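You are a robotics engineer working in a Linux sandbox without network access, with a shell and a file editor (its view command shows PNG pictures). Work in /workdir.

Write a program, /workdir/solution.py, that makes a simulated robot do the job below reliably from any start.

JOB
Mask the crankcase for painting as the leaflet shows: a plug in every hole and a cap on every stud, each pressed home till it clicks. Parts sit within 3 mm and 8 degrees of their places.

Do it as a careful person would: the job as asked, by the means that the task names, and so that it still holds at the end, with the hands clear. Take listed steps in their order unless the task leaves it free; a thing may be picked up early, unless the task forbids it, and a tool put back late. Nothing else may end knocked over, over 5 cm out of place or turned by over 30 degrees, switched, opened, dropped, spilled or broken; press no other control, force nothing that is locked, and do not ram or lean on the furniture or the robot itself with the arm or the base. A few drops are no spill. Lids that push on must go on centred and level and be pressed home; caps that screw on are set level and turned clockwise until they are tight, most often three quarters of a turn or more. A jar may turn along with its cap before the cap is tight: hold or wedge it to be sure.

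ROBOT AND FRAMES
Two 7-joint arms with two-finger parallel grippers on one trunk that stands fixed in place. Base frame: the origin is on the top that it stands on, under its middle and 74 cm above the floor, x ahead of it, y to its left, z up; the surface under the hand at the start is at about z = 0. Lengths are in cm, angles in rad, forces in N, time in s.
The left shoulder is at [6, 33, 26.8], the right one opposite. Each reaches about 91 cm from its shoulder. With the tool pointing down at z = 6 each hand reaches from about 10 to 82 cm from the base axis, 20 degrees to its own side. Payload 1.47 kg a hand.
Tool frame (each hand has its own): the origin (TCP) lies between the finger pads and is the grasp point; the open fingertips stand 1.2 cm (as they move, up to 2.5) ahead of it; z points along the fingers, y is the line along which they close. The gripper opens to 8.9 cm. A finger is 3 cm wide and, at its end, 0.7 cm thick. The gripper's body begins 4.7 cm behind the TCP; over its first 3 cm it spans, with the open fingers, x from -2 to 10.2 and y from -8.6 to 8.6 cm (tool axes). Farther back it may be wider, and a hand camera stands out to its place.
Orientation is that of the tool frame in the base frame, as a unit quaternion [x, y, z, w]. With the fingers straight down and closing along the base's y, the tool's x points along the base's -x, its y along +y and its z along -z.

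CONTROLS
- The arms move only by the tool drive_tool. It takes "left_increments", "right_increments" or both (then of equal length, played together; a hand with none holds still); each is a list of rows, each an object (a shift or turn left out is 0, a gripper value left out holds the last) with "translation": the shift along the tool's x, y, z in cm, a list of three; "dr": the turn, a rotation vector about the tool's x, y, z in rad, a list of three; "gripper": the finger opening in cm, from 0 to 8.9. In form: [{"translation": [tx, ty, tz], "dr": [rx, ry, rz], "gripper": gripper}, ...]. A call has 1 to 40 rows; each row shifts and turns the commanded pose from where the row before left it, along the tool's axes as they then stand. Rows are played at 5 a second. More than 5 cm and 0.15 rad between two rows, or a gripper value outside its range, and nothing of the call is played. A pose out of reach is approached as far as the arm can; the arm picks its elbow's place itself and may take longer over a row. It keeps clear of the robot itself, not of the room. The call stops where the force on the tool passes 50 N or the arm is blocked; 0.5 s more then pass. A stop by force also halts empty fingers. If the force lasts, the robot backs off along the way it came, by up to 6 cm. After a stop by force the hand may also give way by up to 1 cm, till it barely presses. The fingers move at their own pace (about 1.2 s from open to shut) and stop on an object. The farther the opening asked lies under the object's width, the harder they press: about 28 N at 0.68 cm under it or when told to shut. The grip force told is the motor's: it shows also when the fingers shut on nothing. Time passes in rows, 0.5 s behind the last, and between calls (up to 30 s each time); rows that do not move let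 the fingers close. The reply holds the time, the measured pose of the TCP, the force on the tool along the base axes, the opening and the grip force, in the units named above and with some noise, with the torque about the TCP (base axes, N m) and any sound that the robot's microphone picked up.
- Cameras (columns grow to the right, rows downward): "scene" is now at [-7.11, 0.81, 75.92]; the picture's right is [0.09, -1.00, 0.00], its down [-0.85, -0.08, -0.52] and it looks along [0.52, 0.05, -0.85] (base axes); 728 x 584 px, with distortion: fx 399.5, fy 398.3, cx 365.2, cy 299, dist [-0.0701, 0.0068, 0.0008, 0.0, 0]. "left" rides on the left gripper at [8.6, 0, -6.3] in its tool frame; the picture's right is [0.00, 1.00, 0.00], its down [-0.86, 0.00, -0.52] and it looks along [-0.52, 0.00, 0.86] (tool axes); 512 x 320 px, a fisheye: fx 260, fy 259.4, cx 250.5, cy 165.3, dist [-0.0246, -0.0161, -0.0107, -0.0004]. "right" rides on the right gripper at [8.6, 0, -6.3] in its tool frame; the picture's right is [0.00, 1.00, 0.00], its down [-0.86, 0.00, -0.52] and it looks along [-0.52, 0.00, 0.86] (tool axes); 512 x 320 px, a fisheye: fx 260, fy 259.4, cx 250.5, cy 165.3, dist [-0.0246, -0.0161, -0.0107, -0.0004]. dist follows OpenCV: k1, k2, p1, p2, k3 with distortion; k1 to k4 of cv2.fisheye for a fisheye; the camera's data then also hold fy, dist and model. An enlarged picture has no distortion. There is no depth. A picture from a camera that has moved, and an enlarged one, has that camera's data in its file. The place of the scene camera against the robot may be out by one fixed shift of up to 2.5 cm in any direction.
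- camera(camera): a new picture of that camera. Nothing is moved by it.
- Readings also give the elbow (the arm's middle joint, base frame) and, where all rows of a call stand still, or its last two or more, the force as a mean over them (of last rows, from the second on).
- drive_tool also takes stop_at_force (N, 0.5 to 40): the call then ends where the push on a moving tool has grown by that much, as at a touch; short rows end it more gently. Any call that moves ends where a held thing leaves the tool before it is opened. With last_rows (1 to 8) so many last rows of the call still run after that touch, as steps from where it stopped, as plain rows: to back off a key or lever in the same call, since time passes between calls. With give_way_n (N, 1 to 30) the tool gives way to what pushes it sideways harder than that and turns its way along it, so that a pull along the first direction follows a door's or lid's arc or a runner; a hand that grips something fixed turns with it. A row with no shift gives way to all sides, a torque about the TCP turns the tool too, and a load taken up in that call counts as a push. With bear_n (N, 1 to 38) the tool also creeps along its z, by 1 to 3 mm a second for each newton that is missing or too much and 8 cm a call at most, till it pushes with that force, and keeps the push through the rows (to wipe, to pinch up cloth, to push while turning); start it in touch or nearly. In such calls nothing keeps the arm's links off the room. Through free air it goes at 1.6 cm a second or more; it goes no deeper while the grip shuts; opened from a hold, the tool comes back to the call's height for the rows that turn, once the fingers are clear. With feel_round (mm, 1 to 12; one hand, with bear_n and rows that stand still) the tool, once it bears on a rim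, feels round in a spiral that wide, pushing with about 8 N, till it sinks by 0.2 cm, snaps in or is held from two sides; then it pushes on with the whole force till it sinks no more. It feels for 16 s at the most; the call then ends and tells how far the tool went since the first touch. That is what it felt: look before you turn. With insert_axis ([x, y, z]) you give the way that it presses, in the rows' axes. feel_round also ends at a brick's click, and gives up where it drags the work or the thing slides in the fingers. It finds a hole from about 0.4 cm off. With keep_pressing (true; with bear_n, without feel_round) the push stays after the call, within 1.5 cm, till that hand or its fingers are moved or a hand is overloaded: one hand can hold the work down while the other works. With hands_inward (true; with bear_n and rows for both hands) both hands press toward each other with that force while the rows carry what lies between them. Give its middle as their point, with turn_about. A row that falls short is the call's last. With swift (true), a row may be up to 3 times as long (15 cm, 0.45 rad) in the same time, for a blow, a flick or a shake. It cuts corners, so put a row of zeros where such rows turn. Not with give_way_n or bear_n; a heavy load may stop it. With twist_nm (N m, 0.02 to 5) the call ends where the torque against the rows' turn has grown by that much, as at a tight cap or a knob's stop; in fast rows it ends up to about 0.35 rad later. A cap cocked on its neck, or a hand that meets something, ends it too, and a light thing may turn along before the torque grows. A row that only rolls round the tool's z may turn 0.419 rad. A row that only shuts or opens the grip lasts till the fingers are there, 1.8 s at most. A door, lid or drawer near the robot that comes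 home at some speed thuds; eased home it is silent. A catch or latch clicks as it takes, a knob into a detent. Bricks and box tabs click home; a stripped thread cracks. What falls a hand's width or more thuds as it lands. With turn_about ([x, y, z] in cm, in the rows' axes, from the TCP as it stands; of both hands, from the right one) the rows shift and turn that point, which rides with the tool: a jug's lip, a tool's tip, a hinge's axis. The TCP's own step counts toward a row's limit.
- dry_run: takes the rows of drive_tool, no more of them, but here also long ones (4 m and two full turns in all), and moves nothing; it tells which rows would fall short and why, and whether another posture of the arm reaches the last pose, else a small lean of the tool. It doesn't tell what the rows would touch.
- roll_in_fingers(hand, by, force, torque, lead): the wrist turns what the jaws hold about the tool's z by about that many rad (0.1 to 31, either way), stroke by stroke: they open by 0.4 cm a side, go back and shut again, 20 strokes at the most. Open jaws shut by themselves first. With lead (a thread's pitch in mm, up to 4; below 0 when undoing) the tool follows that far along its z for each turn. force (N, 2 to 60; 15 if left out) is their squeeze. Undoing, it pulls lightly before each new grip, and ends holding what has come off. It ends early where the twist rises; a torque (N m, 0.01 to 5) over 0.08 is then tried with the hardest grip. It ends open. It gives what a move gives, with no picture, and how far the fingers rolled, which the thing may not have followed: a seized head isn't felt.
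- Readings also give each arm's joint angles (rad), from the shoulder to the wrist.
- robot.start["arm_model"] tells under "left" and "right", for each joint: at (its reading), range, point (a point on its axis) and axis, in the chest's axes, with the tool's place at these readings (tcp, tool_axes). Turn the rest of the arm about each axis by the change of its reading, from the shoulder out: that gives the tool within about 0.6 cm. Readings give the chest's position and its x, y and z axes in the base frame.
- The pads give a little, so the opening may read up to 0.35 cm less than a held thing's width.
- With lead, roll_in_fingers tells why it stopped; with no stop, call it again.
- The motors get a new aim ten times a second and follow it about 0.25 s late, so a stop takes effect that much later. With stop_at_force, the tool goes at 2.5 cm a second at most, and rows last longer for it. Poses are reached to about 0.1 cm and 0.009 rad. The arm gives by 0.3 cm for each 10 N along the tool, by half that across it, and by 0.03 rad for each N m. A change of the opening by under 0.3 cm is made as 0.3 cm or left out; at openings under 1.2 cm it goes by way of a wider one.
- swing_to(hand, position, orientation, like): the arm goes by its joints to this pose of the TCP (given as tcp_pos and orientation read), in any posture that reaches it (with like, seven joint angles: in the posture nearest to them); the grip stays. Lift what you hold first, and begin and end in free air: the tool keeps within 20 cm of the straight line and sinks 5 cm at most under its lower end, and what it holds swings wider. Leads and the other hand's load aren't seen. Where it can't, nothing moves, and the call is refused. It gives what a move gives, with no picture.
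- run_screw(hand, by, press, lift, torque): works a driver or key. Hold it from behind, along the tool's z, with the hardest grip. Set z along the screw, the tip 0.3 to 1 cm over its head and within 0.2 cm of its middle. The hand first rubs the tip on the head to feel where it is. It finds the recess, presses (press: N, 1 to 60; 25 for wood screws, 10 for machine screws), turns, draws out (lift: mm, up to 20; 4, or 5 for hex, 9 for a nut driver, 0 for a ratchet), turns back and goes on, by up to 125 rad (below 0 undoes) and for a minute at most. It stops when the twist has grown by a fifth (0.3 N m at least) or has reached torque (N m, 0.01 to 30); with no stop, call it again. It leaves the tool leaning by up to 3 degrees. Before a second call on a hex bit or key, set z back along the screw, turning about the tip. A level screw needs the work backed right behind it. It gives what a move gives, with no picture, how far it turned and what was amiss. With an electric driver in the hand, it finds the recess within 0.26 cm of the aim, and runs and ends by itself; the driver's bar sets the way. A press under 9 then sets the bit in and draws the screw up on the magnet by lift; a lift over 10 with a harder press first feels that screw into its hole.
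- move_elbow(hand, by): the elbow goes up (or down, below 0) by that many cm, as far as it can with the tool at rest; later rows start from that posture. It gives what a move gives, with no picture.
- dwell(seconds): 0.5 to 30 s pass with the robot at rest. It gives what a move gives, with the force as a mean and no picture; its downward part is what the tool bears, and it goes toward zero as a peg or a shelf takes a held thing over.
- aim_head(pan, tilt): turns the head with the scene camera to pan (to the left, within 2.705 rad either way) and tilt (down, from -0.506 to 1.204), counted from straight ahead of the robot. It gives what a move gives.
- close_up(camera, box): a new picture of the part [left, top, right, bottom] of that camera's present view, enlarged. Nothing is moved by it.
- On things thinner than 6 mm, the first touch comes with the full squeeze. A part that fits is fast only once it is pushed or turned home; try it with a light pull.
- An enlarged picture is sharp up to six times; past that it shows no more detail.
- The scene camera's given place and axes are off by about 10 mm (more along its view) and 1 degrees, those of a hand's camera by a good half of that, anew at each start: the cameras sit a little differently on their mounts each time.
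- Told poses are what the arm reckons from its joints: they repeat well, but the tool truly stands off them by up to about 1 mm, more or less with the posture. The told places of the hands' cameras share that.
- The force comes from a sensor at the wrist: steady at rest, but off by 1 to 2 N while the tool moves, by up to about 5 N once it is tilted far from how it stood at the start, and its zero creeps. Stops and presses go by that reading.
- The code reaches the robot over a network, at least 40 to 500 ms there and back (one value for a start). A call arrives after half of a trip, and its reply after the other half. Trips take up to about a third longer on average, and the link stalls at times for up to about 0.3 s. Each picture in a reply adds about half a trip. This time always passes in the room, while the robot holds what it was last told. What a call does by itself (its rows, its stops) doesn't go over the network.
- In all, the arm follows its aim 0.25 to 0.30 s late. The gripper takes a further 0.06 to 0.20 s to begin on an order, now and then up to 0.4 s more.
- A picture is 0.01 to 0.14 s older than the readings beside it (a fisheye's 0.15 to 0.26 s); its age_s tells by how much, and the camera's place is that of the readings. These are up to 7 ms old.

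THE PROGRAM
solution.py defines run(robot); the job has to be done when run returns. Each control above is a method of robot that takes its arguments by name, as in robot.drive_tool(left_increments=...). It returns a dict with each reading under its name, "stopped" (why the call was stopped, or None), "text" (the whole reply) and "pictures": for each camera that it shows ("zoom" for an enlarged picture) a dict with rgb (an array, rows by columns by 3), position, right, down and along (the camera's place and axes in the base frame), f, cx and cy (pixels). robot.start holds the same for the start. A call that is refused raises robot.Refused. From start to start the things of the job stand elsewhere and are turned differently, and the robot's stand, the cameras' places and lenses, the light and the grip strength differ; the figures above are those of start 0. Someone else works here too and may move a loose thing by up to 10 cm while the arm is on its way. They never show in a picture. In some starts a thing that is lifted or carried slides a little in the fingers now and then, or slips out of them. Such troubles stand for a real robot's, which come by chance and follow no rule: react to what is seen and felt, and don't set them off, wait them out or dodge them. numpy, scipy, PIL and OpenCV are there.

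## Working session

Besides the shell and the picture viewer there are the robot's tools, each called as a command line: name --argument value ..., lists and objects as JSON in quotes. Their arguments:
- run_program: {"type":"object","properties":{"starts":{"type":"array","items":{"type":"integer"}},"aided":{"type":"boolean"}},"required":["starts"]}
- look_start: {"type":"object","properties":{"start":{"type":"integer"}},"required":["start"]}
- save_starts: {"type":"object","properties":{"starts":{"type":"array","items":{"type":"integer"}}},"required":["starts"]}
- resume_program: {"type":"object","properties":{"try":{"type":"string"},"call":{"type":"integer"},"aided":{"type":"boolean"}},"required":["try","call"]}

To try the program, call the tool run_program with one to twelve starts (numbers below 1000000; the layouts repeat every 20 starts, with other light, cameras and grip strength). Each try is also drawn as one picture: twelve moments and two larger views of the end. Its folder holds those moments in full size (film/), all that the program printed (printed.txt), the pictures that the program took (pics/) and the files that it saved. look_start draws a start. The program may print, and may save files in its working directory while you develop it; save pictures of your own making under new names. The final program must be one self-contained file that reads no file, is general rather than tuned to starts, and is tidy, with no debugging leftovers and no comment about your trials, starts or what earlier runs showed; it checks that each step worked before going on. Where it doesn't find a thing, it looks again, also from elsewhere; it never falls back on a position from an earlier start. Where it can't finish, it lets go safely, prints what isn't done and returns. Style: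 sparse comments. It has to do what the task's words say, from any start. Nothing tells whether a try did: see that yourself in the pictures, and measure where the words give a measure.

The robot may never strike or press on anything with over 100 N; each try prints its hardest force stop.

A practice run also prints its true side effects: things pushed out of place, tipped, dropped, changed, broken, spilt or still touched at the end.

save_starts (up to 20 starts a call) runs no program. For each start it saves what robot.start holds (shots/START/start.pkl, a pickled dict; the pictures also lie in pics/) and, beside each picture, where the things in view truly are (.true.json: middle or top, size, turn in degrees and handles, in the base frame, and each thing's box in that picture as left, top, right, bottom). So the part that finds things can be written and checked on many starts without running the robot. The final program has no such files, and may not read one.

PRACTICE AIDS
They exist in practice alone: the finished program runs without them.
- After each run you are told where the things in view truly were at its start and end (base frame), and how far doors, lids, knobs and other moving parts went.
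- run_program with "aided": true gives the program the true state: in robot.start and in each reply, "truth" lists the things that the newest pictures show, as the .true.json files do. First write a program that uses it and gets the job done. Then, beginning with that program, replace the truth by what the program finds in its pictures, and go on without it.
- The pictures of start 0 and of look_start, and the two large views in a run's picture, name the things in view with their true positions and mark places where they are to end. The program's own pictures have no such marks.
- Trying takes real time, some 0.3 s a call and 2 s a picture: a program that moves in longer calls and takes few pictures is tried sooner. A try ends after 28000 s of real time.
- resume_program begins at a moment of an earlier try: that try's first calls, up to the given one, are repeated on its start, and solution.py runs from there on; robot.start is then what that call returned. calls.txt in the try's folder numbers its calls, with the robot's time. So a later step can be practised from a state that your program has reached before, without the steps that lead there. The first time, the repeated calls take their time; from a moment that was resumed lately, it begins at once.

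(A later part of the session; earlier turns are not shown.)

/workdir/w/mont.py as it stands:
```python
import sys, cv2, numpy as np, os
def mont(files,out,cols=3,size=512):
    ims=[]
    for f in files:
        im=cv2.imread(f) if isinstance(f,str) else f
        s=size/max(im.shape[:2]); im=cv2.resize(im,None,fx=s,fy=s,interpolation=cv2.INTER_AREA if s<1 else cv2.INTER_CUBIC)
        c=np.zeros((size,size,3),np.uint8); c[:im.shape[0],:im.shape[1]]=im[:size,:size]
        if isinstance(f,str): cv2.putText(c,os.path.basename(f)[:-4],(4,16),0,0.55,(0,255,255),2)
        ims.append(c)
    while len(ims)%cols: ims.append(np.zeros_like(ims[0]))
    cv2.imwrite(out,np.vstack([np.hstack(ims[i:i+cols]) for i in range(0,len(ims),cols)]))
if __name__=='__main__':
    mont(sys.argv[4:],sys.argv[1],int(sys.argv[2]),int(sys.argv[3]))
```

View /workdir/w/m.png

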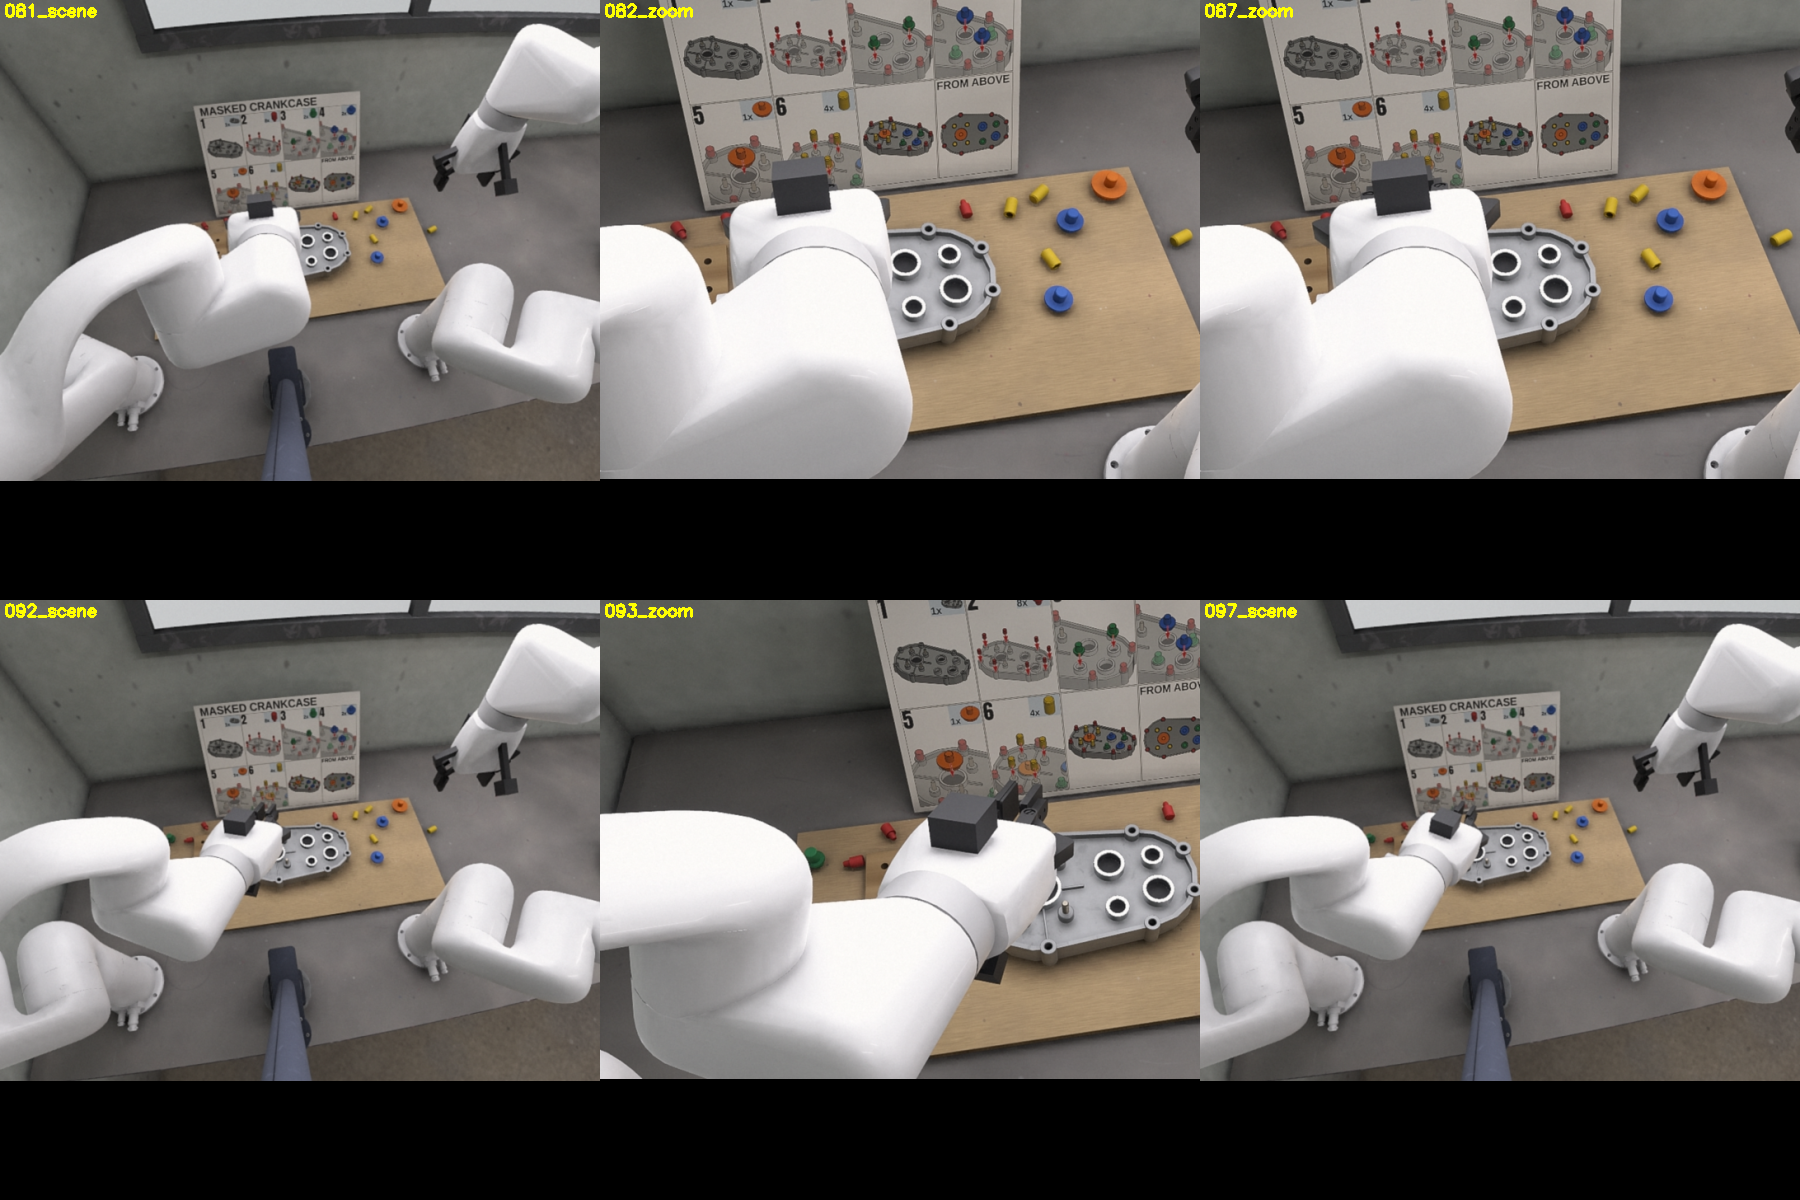

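View /workdir/w/m2.png

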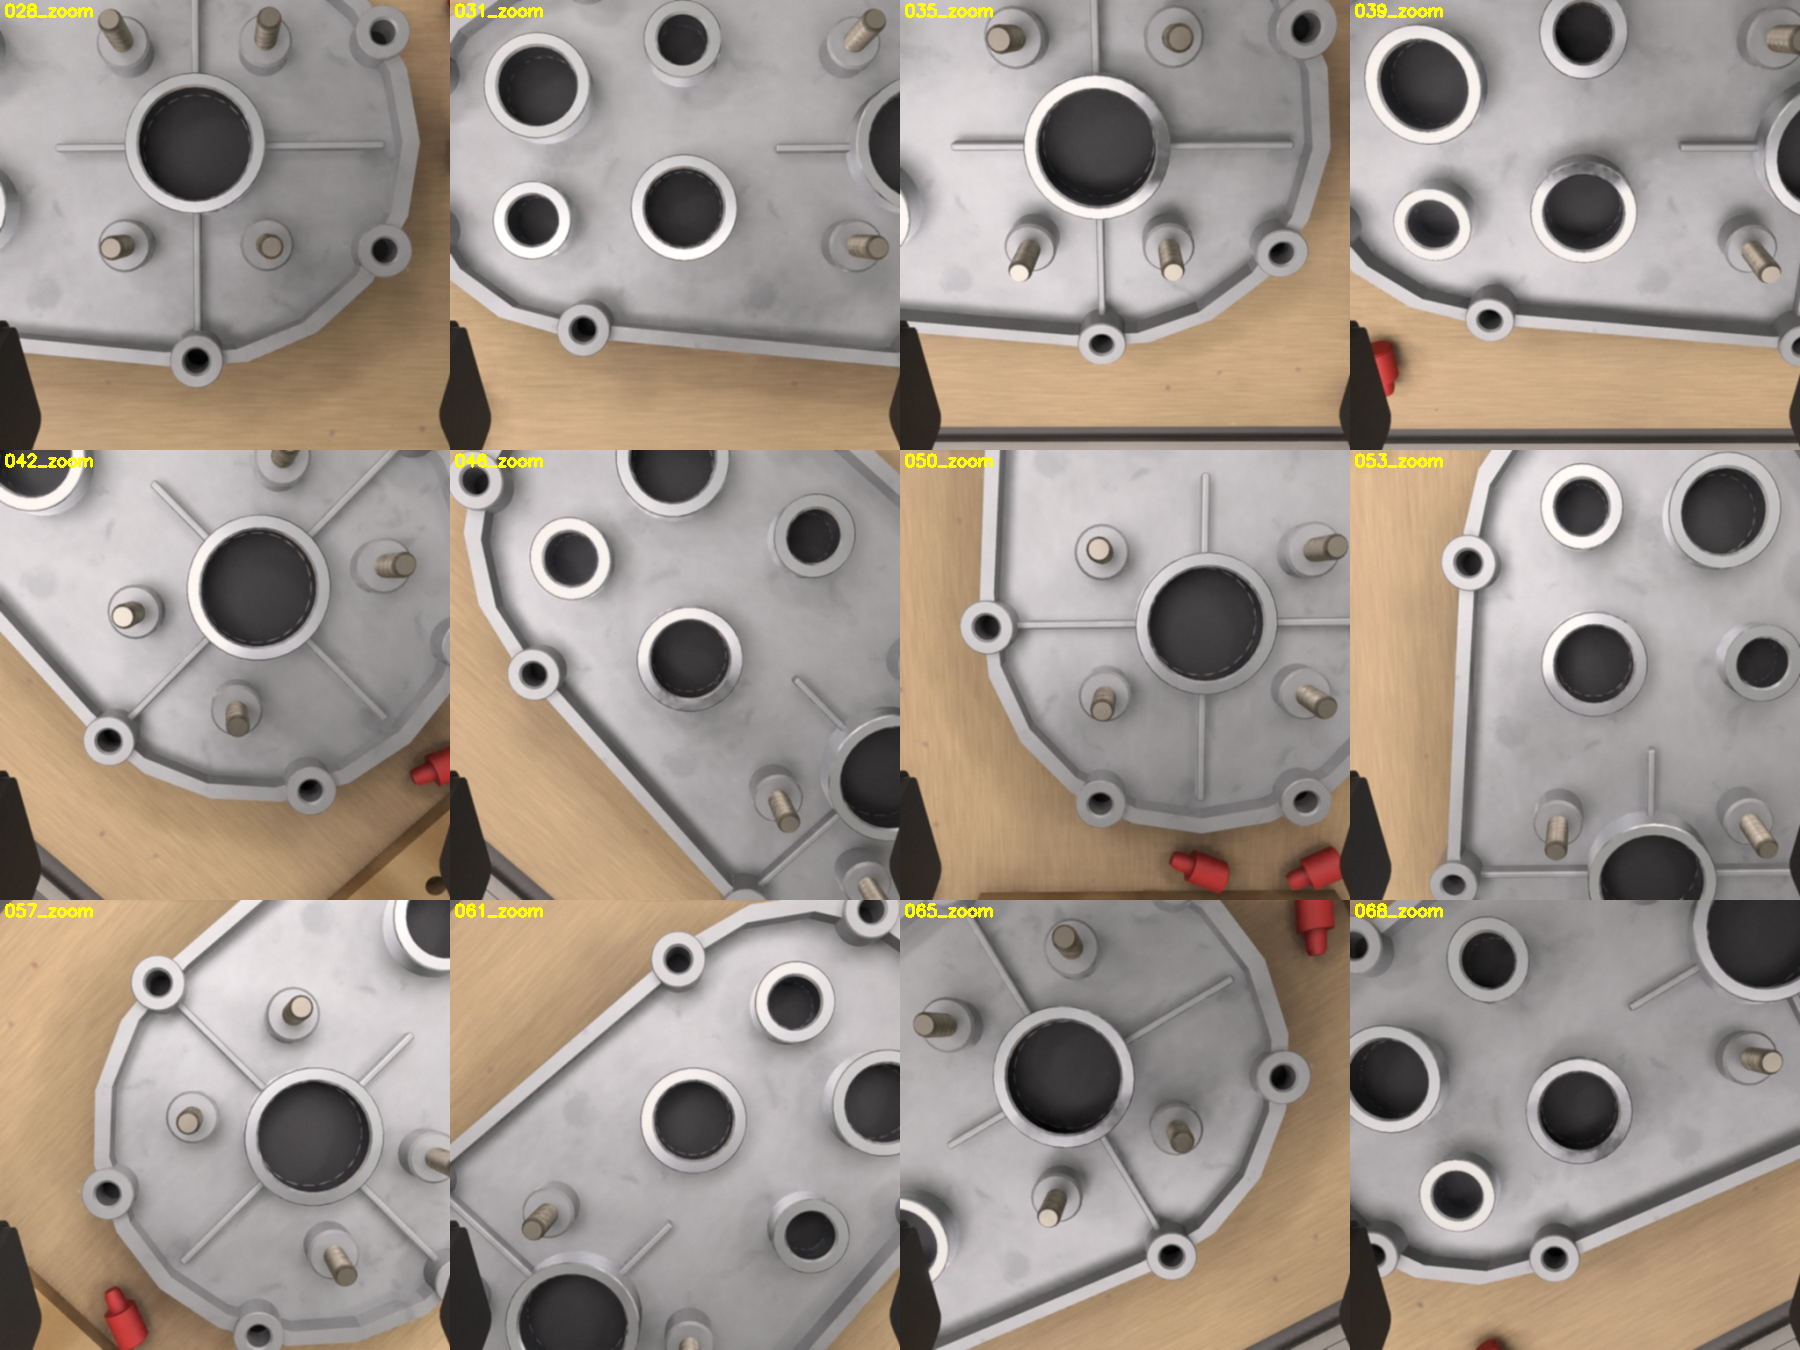

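```bash
cd /workdir; cat > w/cam.py <<'E'
import json, cv2, numpy as np
from scipy.spatial.transform import Rotation as Rot
from scipy.optimize import least_squares
from scipy.ndimage import map_coordinates, gaussian_filter
np.set_printoptions(precision=3,suppress=True,linewidth=200)
class V:
    def __init__(s,f):
        d=json.load(open(f+'.json')); s.d=d
        s.im=cv2.imread(f+'.png')[...,::-1].copy()
        s.p=np.array(d['position']); R=np.array([d['right'],d['down'],d['along']]).T
        u,_,vt=np.linalg.svd(R); s.R=u@vt; s.f=d['f']; s.c=np.array([d['cx'],d['cy']])
    def proj(s,X,off=np.zeros(6)):
        R=s.R@Rot.from_rotvec(off[:3]).as_matrix(); p=s.p+s.R@off[3:]
        Y=(np.asarray(X)-p)@R
        return Y[...,:2]/Y[...,2:]*s.f+s.c
    def ray(s,uv):
        uv=np.asarray(uv,float); n=(uv-s.c)/s.f
        if 'dist' in s.d:
            K=np.array([[s.f,0,s.c[0]],[0,s.d['fy'],s.c[1]],[0,0,1]])
            n=cv2.undistortPoints(uv.reshape(-1,1,2),K,np.array(s.d['dist'])).reshape(uv.shape)
        return np.concatenate([n,np.ones(n.shape[:-1]+(1,))],-1)@s.R.T
    def onz(s,uv,z):
        r=s.ray(uv); return s.p+r*((z-s.p[2])/r[...,2])[...,None]
def tri(obs):
    A=np.zeros((3,3));b=np.zeros(3)
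    for v,uv in obs:
        r=v.ray(uv); r/=np.linalg.norm(r); M=np.eye(3)-np.outer(r,r); A+=M; b+=M@v.p
    return np.linalg.solve(A,b)
E
cd w; python3 - <<'E'
from cam import *
a=V('../runs/004_start1/pics/004_zoom'); P='../runs/005_start1/pics/'
b=V(P+'028_zoom'); c=V(P+'050_zoom'); k=512/450
print('wide',tri([(a,(261,280)),(b,np.array([195,142])*k),(c,np.array([306,173])*k)]))
print('rim',tri([(a,(260,424)),(b,np.array([196,360])*k),(c,np.array([86,177])*k)]))
print('stud',tri([(a,(208,376)),(b,np.array([111,247])*k),(c,np.array([199,99])*k)]))
s=V('../runs/003_start1/pics/006_zoom')
print(s.onz([(201,144), (482,131), (629,182), (660,300), (540,394), (243,461), (68,398), (54,237)],4.4))
print(s.onz([(221,295),(417,225), (557,299),(539,201), (440,348)],4.4))
print(s.onz([(149,203), (269,188), (166,354), (292,338)],5.8))
# room
for n in range(20):
    pass
v=V('../shots/1/pics/000_scene')
print('wall corner',v.onz([(108,222),(40,345),(225,213),(600,180)],0))
print('board',v.onz([(188,410),(540,365),(493,241),(204,272)],1.2))
print('leaflet foot',v.onz([(259,258),(434,242)],0))
E
```

```text
wide [32.014 -1.389  3.811]
rim [40.033 -1.313  3.934]
stud [35.759 -3.903  6.241]
[[ 41.988  -0.921   4.4  ]
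 [ 40.764 -13.51    4.4  ]
 [ 37.073 -19.457   4.4  ]
 [ 30.988 -19.451   4.4  ]
 [ 27.361 -13.508   4.4  ]
 [ 26.209  -0.962   4.4  ]
 [ 30.161   5.878   4.4  ]
 [ 38.092   5.926   4.4  ]]
[[ 34.089  -0.941   4.4  ]
 [ 36.291  -9.804   4.4  ]
 [ 31.706 -15.112   4.4  ]
 [ 36.7   -15.319   4.4  ]
 [ 30.128  -9.769   4.4  ]]
[[38.301  1.615  5.8  ]
 [38.278 -3.601  5.8  ]
 [30.837  1.602  5.8  ]
 [30.79  -3.627  5.8  ]]
wall corner [[ 72.23   57.226   0.   ]
 [ 36.603  66.104   0.   ]
 [ 69.88   25.021   0.   ]
 [ 67.375 -82.76    0.   ]]
board [[ 16.824  30.138   1.2  ]
 [ 15.3   -41.63    1.2  ]
 [ 48.626 -42.421   1.2  ]
 [ 49.999  28.88    1.2  ]]
leaflet foot [[ 53.064  15.935   0.   ]
 [ 51.399 -27.989   0.   ]]
```

```bash
cd /workdir/w; cat > ba.py <<'E'
from cam import *
import pickle
P='../runs/005_start1/pics/'; Q='../runs/004_start1/pics/'
views=[V(P+f'0{n}_zoom') for n in (28,31,35,39,42,46,50,53,57,61,65,68)]+[V(Q+n+'_zoom') for n in('004','010','012','015','017')]
o=np.array([32.0,-1.35,0])
rim=[(8,0),(6.7,-12.6),(3.04,-18.5),(-3.04,-18.5),(-6.7,-12.6),(-8,0),(-4,6.9),(4,6.9)]
C=[[x,y,3.9] for x,y in rim]+[[0,0,3.8],[2.2,-8.9,3.8],[-2.4,-14.2,3.8],[2.6,-14.4,3.8],[-4,-8.8,3.8]]+[[3.7,2.6,5.9],[3.7,-2.6,5.9],[-3.7,2.6,5.9],[-3.7,-2.6,5.9]]
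C=np.array(C)+o
# dark blobs first
def blobs(v):
    g=cv2.cvtColor(v.im,cv2.COLOR_RGB2GRAY)
    m=(cv2.GaussianBlur(g,(0,0),1)<100).astype(np.uint8)
    m=cv2.morphologyEx(m,cv2.MORPH_OPEN,np.ones((7,7)))
    n,l,st,c=cv2.connectedComponentsWithStats(m)
    return [c[i] for i in range(1,n) if st[i,4]>100 and st[i,0]>0 and st[i,1]>0 and st[i,0]+st[i,2]<511 and st[i,1]+st[i,3]<511]
obs=[]
for k,v in enumerate(views):
    B=np.array(blobs(v)); U=v.proj(C[:13])
    for j in range(13):
        d=np.linalg.norm(B-U[j],axis=1)
        if d.min()<45 and (U[j]>0).all() and (U[j]<512).all(): obs.append((k,j,B[d.argmin()]))
def res(x):
    X=x[6:].reshape(-1,3)
    return np.concatenate([views[k].proj(X[j],x[:6])-u for k,j,u in obs]+[(X[:,2]-3.9)*.1])
r=least_squares(res,np.r_[np.zeros(6),C[:13].ravel()],loss='soft_l1')
print(len(obs),r.x[:6],np.median(abs(r.fun))); X=r.x[6:].reshape(-1,3); print(X, X-X[8])
off=r.x[:6]
C[:13]=X; C[13:,:2]+=X[8,:2]-o[:2]
pickle.dump((off,C),open('ba0.pkl','wb'))
ims=[]
for v in views[:12]:
    im=v.im[...,::-1].copy()
    for u in v.proj(C,off): cv2.circle(im,tuple(int(a) for a in u),3,(0,0,255),-1)
    ims.append(im)
from mont import mont
mont(ims,'m.png',4,400)
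E
python3 ba.py
```

```text
83 [ 0.006 -0.003  0.012 -0.292  0.535 -0.015] 0.4115982090089574
[[ 40.159  -1.483   4.726]
 [ 38.908 -13.636   4.834]
 [ 35.344 -19.296   4.877]
 [ 26.529 -17.84    3.9  ]
 [ 25.909 -13.85    3.9  ]
 [ 24.866  -1.423   4.728]
 [ 28.689   5.199   4.727]
 [ 36.353   5.166   4.749]
 [ 32.445  -1.445   4.5  ]
 [ 34.661 -10.047   4.664]
 [ 30.24  -15.226   4.648]
 [ 35.029 -15.402   4.81 ]
 [ 28.695 -10.011   4.695]] [[  7.713  -0.037   0.226]
 [  6.462 -12.19    0.334]
 [  2.899 -17.851   0.377]
 [ -5.916 -16.394  -0.6  ]
 [ -6.536 -12.404  -0.6  ]
 [ -7.58    0.022   0.228]
 [ -3.756   6.645   0.228]
 [  3.907   6.612   0.249]
 [  0.      0.      0.   ]
 [  2.215  -8.602   0.165]
 [ -2.205 -13.781   0.148]
 [  2.584 -13.956   0.31 ]
 [ -3.751  -8.565   0.195]]
```

View /workdir/w/m.png

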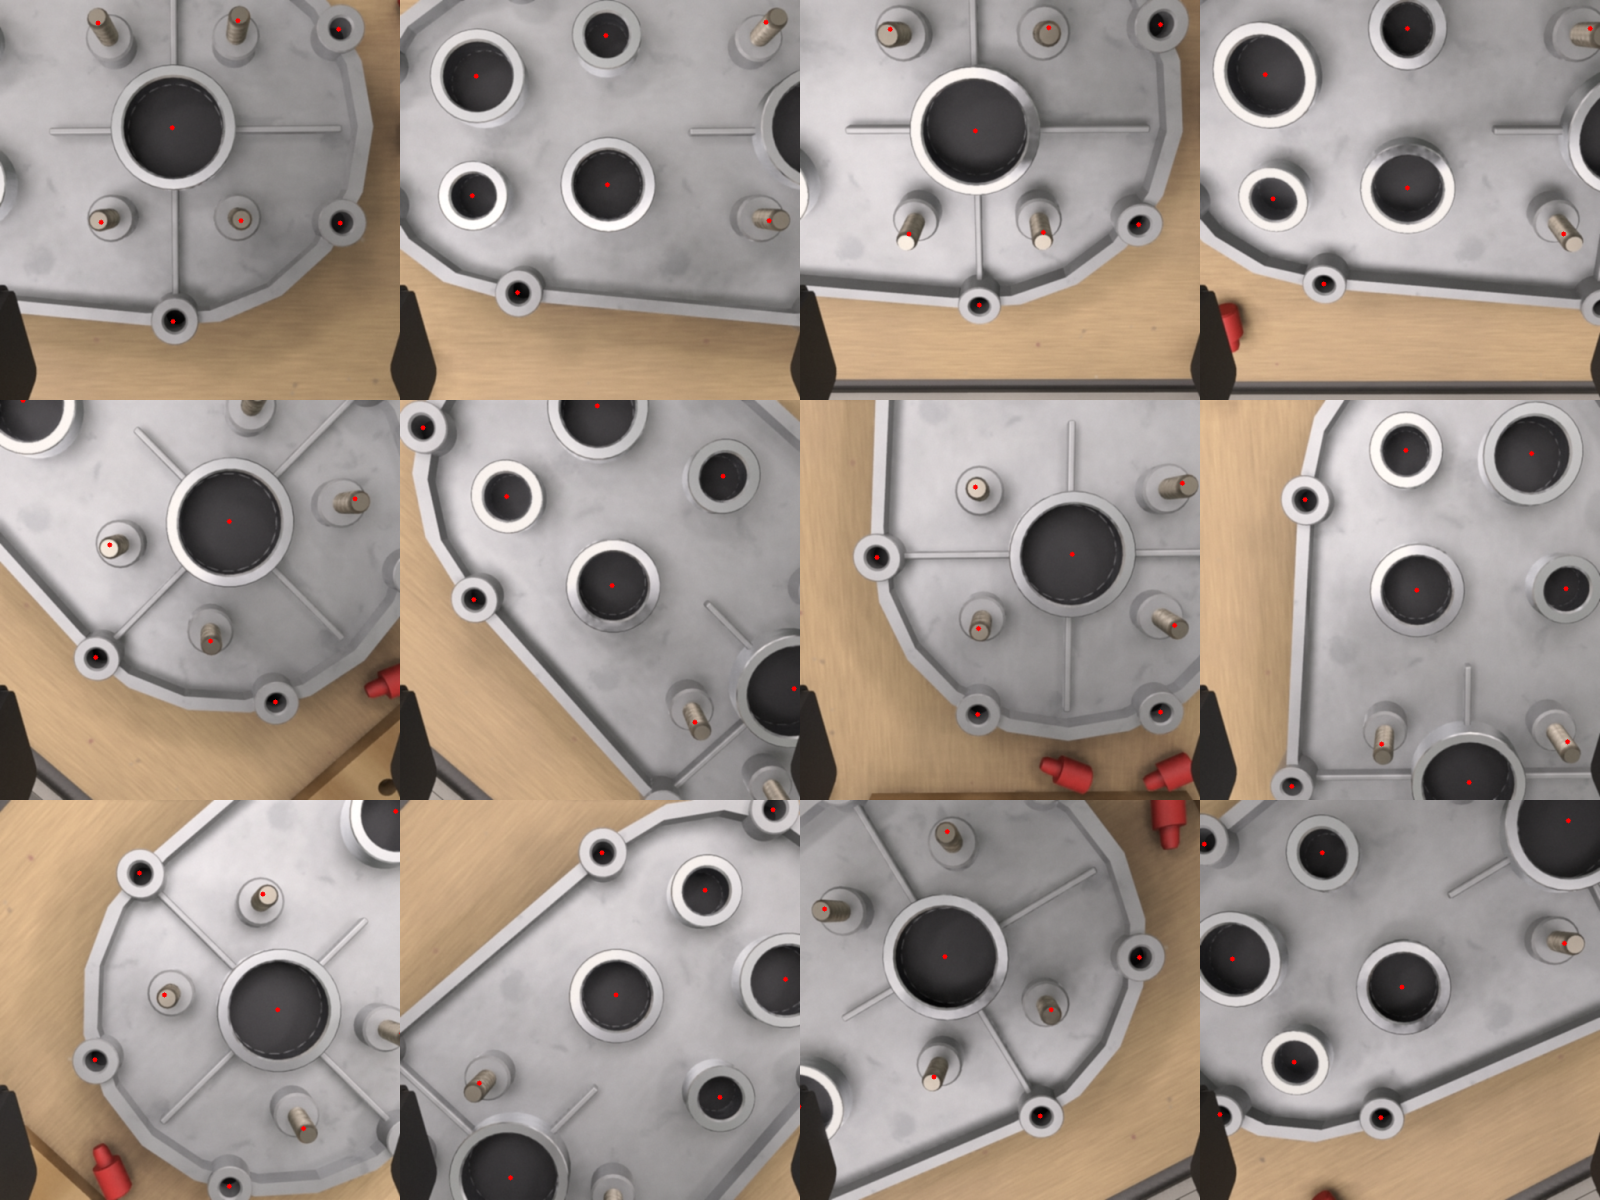

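```bash
cd /workdir/w; cat > ba2.py <<'E'
from cam import *
import pickle
from scipy.sparse import lil_matrix
P='../runs/005_start1/pics/'; Q='../runs/004_start1/pics/'
views=[V(P+f'0{n}_zoom') for n in (28,31,35,39,42,46,50,53,57,61,65,68)]+[V(Q+n+'_zoom') for n in('004','006','010','012','015','017')]
off,C=pickle.load(open('ba0.pkl','rb'))
C[3]=[29.5,-19.3,4.8];C[4]=[26.05,-13.6,4.8]; C[:13,2]=4.7
C[13:,:2]=C[8,:2]+np.array([[3.8,2.6],[3.8,-2.6],[-3.8,2.6],[-3.8,-2.6]]); C[13:,2]=6.6
# circles: (feature, radius group, polarity outward: +1 dark inside, 0 any)
rad=np.array([0.8,0.45,1.72,2.15,1.2,1.6,0.78,1.15,0.36])
circ=[(j,0,0) for j in range(8)]+[(j,1,1) for j in range(8)]+[(8,2,1),(8,3,0),(9,4,1),(9,5,0),(10,4,1),(10,5,0),(11,6,1),(11,7,0),(12,6,1),(12,7,0)]+[(j,8,0) for j in range(13,17)]
for v in views: v.g=gaussian_filter(v.im.astype(float).mean(2),0.7)
dv=np.zeros((len(views),6))
a=np.linspace(0,2*np.pi,40,endpoint=False); E=np.stack([np.cos(a),np.sin(a),0*a],1)
for it,w in enumerate((6,4,3,2,2,1.5)):
    O=[]
    for k,v in enumerate(views):
        o=off+dv[k]
        for j,g,pol in circ:
            U=v.proj(C[j]+rad[g]*E,o); T=np.roll(U,-1,0)-np.roll(U,1,0); N=np.stack([T[:,1],-T[:,0]],1); N/=np.linalg.norm(N,axis=1)[:,None]
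            N*=np.sign(((U-U.mean(0))*N).sum(1))[:,None]
            ok=(U>8).all(1)&(U<503).all(1)
            if ok.sum()<20: continue
            ww=w*v.f/600
            s=np.arange(-ww-.25,ww+.26,.25); S=U[:,None]+N[:,None]*s[None,:,None]
            I=map_coordinates(v.g,[S[...,1],S[...,0]],order=3,mode='nearest'); G=np.gradient(I,.25,axis=1)
            if g==1: G=G
            G=G*pol if pol else abs(G)
            b=G.argmax(1)
            for i in range(40):
                if ok[i] and 0<b[i]<len(s)-1 and G[i,b[i]]>3: O.append((k,j,g,i,*(U[i]+N[i]*s[b[i]]),*N[i]))
    O=np.array(O); K,J,Gr,I=O[:,:4].astype(int).T
    def un(x): return x[:6],x[6:57].reshape(-1,3),x[57:66],x[66:].reshape(-1,6)
    def res(x):
        o,X,r,d=un(x); out=np.zeros(len(O))
        for k,v in enumerate(views):
            m=K==k; out[m]=((v.proj(X[J[m]]+r[Gr[m],None]*E[I[m]],o+d[k])-O[m,4:6])*O[m,6:8]).sum(1)
        return np.r_[out,(d/np.array([.001]*3+[.04]*3)).ravel()]
    r=least_squares(res,np.r_[off,C.ravel(),rad,dv.ravel()],loss='soft_l1',f_scale=.5,max_nfev=8)
    off,C,rad,dv=un(r.x)
    print(len(O),np.median(abs(r.fun)),off,rad)
print(np.c_[C,C-C[8]]); print(dv)
for g in range(9): print(g,np.median(abs(r.fun[:len(O)][Gr==g])))
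ims=[]
for k in (0,13,6,8):
    v=views[k]; im=cv2.resize(v.im[...,::-1],None,fx=2,fy=2,interpolation=cv2.INTER_CUBIC)
    for j,g,pol in circ:
        for u in v.proj(C[j]+rad[g]*E,off+dv[k]): cv2.circle(im,tuple(int(round(a*2+.5)) for a in u),1,(0,0,255),-1)
    ims.append(im)
from mont import mont
mont(ims,'m.png',2,900)
pickle.dump((off,C,rad),open('ba1.pkl','wb'))
E
python3 ba2.py
```

```text
6378 0.9067755148244547 [ 0.007 -0.003  0.013 -0.291  0.528 -0.002] [0.903 0.445 1.745 2.007 1.268 1.413 0.95  1.076 0.329]
7012 0.6522533042938701 [ 0.007 -0.004  0.01  -0.281  0.516  0.004] [0.913 0.447 1.752 2.012 1.33  1.431 0.91  1.002 0.325]
7107 0.6994999999999943 [ 0.007 -0.004  0.01  -0.281  0.516  0.004] [0.913 0.447 1.752 2.012 1.33  1.431 0.91  1.002 0.325]
6325 0.43022931350662513 [-0.    -0.006  0.011 -0.244  0.516 -0.274] [0.916 0.443 1.774 2.018 1.38  1.442 0.911 0.968 0.328]
6889 0.40372500734702466 [ 0.004 -0.006  0.005 -0.242  0.519 -0.273] [0.917 0.442 1.772 2.017 1.421 1.437 0.909 0.958 0.325]
6787 0.33066660200493636 [ 0.005 -0.006  0.003 -0.24   0.536 -0.261] [0.916 0.44  1.77  2.009 1.428 1.432 0.903 0.957 0.322]
[[ 40.191  -1.463   4.867   7.723  -0.005   0.081]
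 [ 38.984 -13.694   4.92    6.515 -12.236   0.134]
 [ 35.422 -19.507   4.922   2.953 -18.049   0.136]
 [ 49.569 104.875 -63.909  17.1   106.334 -68.694]
 [ 25.901 -13.793   4.381  -6.568 -12.335  -0.405]
 [ 24.738  -1.442   4.791  -7.731   0.016   0.006]
 [ 28.615   5.216   4.842  -3.854   6.675   0.056]
 [ 36.325   5.225   4.842   3.856   6.683   0.057]
 [ 32.469  -1.458   4.785   0.      0.      0.   ]
 [ 34.676 -10.107   4.787   2.207  -8.649   0.001]
 [ 30.26  -15.312   4.758  -2.209 -13.854  -0.028]
 [ 35.068 -15.493   4.903   2.599 -14.035   0.118]
 [ 28.665 -10.088   4.808  -3.804  -8.629   0.023]
 [ 36.12    1.107   6.858   3.651   2.565   2.072]
 [ 36.119  -4.006   6.871   3.65   -2.547   2.086]
 [ 28.767   1.095   6.757  -3.702   2.553   1.972]
 [ 28.745  -4.033   6.75   -3.724  -2.575   1.965]]
[[-0.    -0.003  0.004  0.015 -0.006 -0.004]
 [-0.001 -0.003  0.003  0.002 -0.034 -0.011]
 [ 0.001  0.     0.003  0.015  0.023  0.042]
 [ 0.    -0.001  0.004 -0.025  0.011  0.043]
 [ 0.     0.     0.003 -0.033 -0.033 -0.036]
 [ 0.    -0.003  0.004  0.01  -0.014 -0.041]
 [-0.001  0.     0.004  0.003 -0.01  -0.015]
 [ 0.001 -0.001  0.004  0.015 -0.024 -0.041]
 [-0.001  0.     0.004 -0.028 -0.051  0.002]
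 [ 0.004 -0.001  0.003  0.026  0.012 -0.016]
 [ 0.    -0.002  0.004  0.003 -0.02  -0.001]
 [ 0.002 -0.001  0.006 -0.048  0.058 -0.004]
 [-0.     0.     0.004  0.013  0.015  0.018]
 [ 0.001  0.     0.002 -0.004  0.036  0.023]
 [ 0.     0.001  0.002  0.019  0.003  0.075]
 [-0.002  0.001  0.005 -0.011  0.006  0.05 ]
 [-0.     0.005  0.003 -0.039  0.007 -0.029]
 [-0.001  0.001  0.003  0.058 -0.    -0.018]]
0 0.41462766425730374
1 0.2076481946609227
2 0.5181045257394379
3 0.25429156736181896
4 0.29489094116524794
5 0.31911294823873876
6 0.3082519159577633
7 0.6141667592192502
8 0.46177219120402163
```

View /workdir/w/m.png

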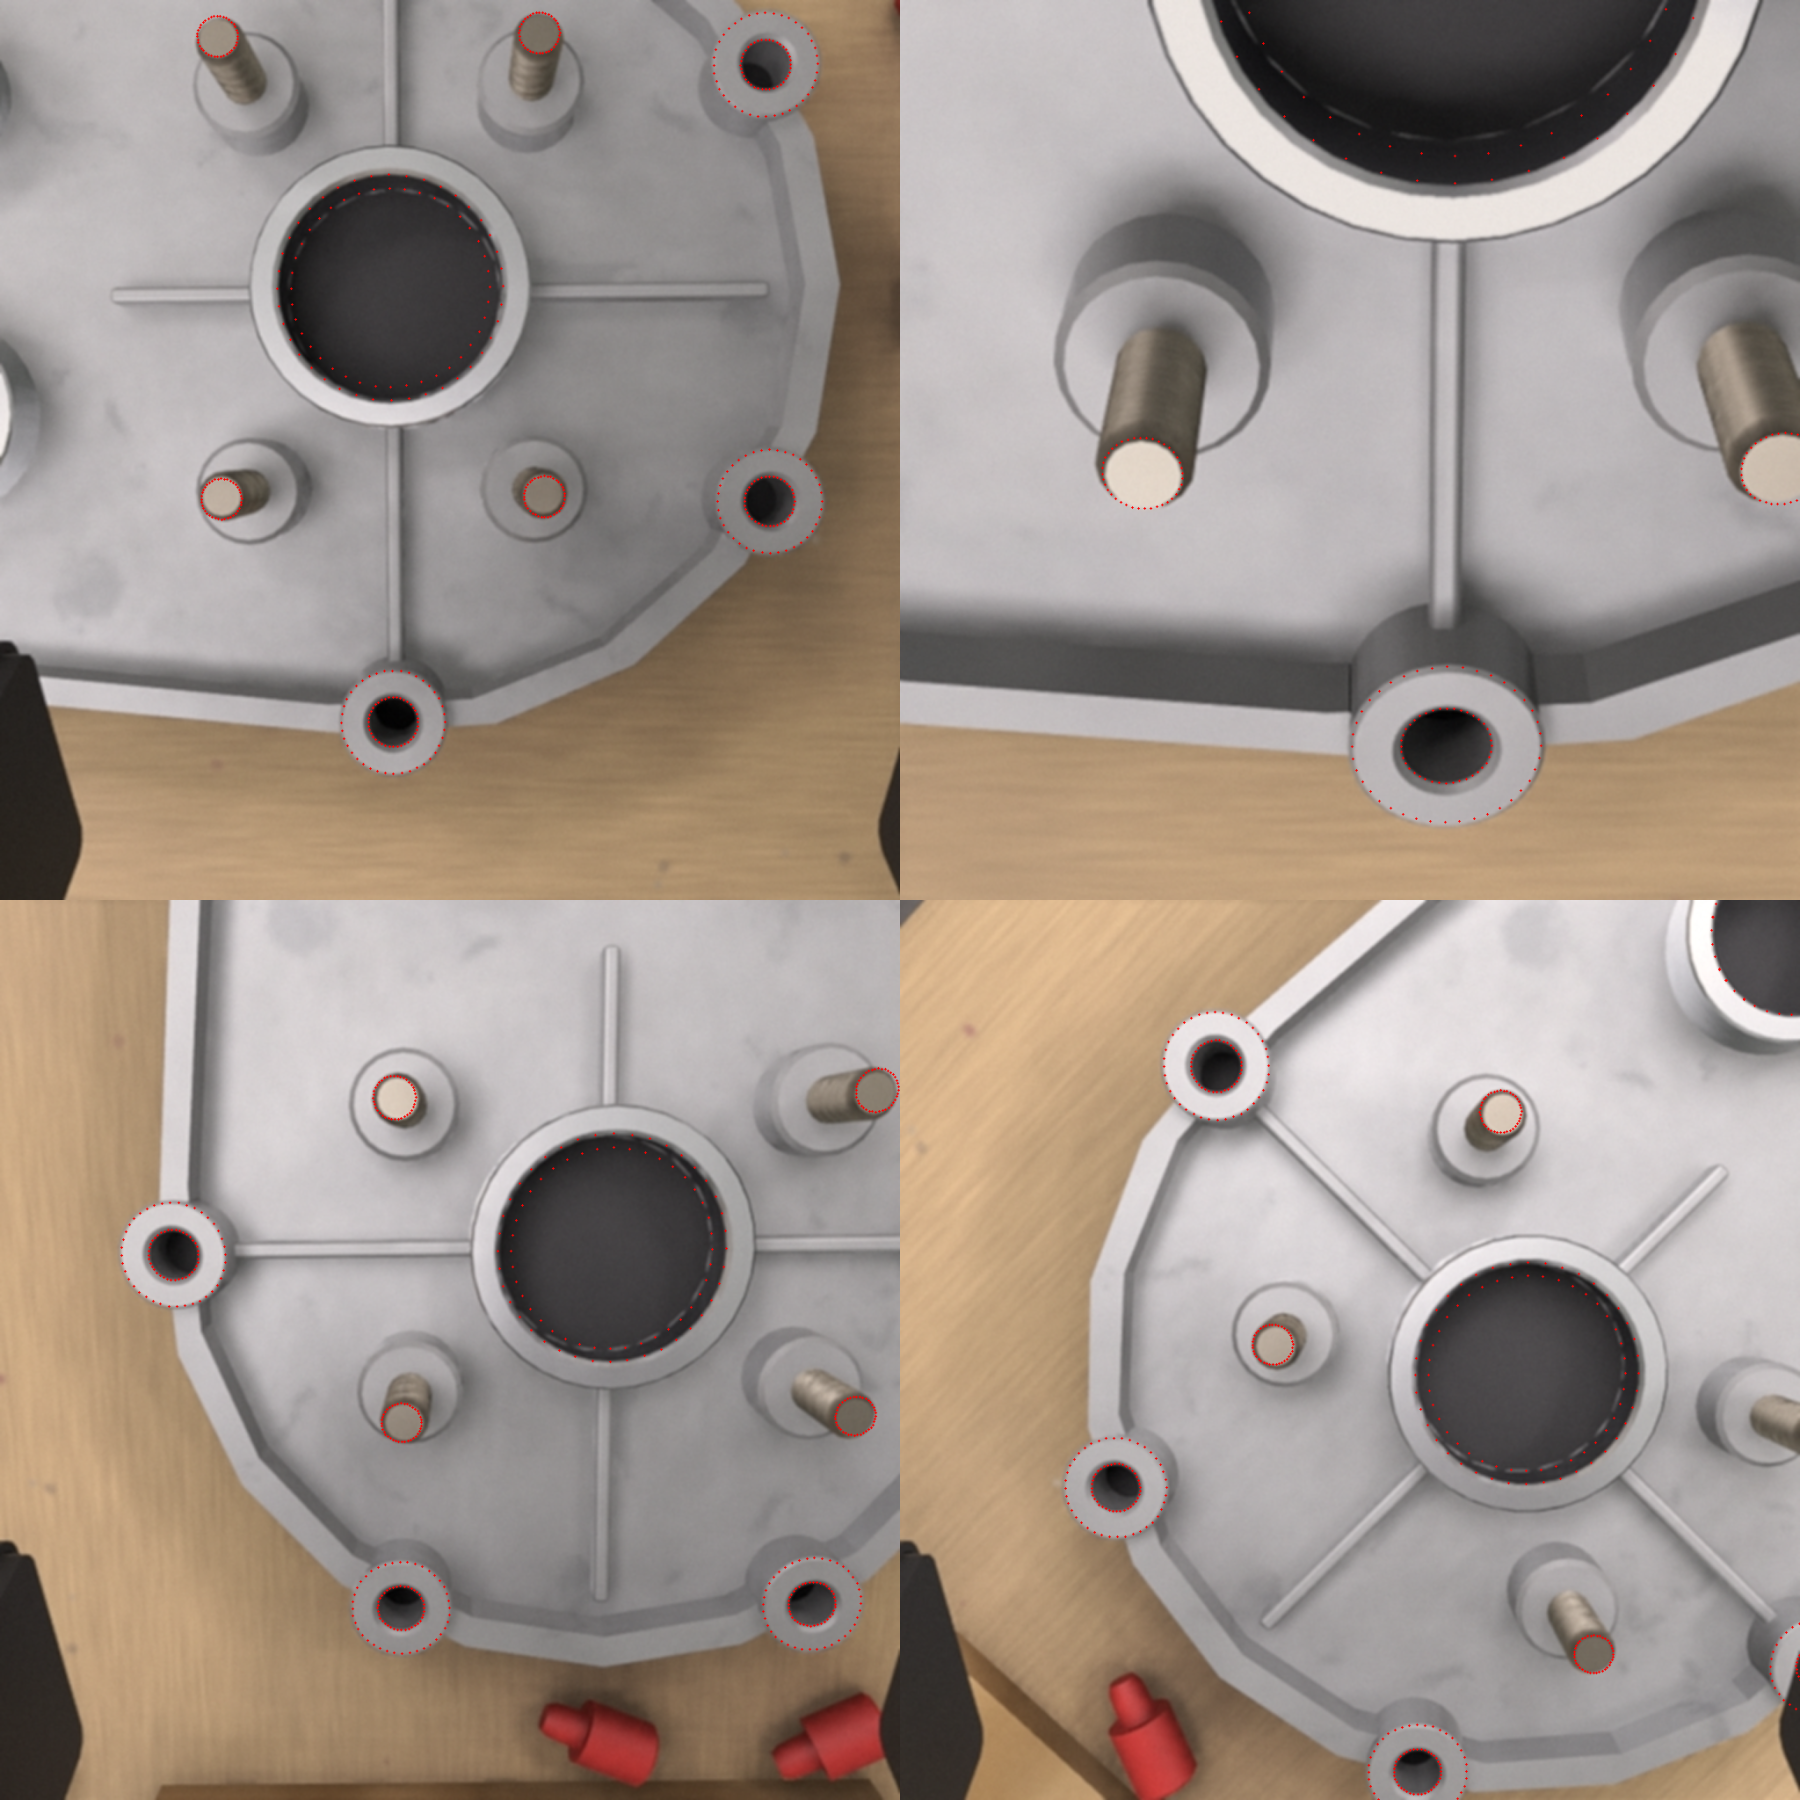

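```bash
cd /workdir/w; sed -i 's/^rad=np.array.*/rad=np.array([0.93,0.44,2.0,2.47,1.43,1.9,0.92,1.4,0.325]); off,C,_=pickle.load(open("ba1.pkl","rb")); C[3]=[29.52,-19.5,4.85]; C[4]=[25.95,-13.69,4.85]/; s/(6,4,3,2,2,1.5)/(3,2,2,1.5)/; s/ba1.pkl.,.wb/ba2.pkl'"'"','"'"'wb/' ba2.py; sed -i 's/return np.r_\[out,/return np.r_[out,(X[3]-[29.52,-19.5,4.85]),/' ba2.py; python3 ba2.py | head -24; cd /workdir/runs/005_start1/pics;  python3 /workdir/w/mont.py /workdir/w/m.png 2 800 072_zoom.png 076_zoom.png
```

```text
7749 0.5080236638043816 [ 0.005 -0.005  0.006 -0.248  0.532 -0.259] [0.918 0.448 2.01  2.465 1.438 1.877 0.922 1.36  0.328]
7789 0.4026490817546371 [ 0.006 -0.007  0.01  -0.221  0.522 -0.047] [0.909 0.439 1.991 2.447 1.423 1.845 0.905 1.345 0.324]
7961 0.38115600459980303 [ 0.005 -0.006  0.01  -0.231  0.52  -0.106] [0.913 0.439 1.994 2.454 1.428 1.848 0.903 1.351 0.324]
7566 0.3152241110273507 [ 0.005 -0.006  0.011 -0.225  0.507 -0.102] [0.912 0.438 1.992 2.454 1.427 1.851 0.894 1.352 0.321]
[[ 40.182  -1.481   4.775   7.698  -0.037   0.057]
 [ 38.927 -13.661   4.79    6.443 -12.217   0.072]
 [ 35.35  -19.44    4.786   2.866 -17.996   0.068]
 [ 29.52  -19.5     4.85   -2.964 -18.056   0.132]
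 [ 25.909 -13.638   4.593  -6.576 -12.195  -0.125]
 [ 24.778  -1.399   4.683  -7.706   0.045  -0.035]
 [ 28.663   5.243   4.688  -3.821   6.687  -0.029]
 [ 36.363   5.206   4.727   3.879   6.65    0.01 ]
 [ 32.484  -1.444   4.718   0.      0.      0.   ]
 [ 34.639 -10.047   4.747   2.155  -8.603   0.029]
 [ 30.226 -15.219   4.755  -2.258 -13.775   0.037]
 [ 35.012 -15.439   4.791   2.527 -13.995   0.073]
 [ 28.651 -10.013   4.747  -3.834  -8.57    0.029]
 [ 36.125   1.099   6.781   3.641   2.543   2.063]
 [ 36.104  -3.988   6.797   3.62   -2.545   2.08 ]
 [ 28.822   1.12    6.68   -3.662   2.564   1.963]
 [ 28.814  -3.977   6.715  -3.67   -2.533   1.997]]
[[-0.    -0.002  0.    -0.007  0.048  0.01 ]
 [-0.    -0.001  0.     0.008 -0.015  0.003]
 [-0.    -0.    -0.001  0.004  0.008  0.013]
```

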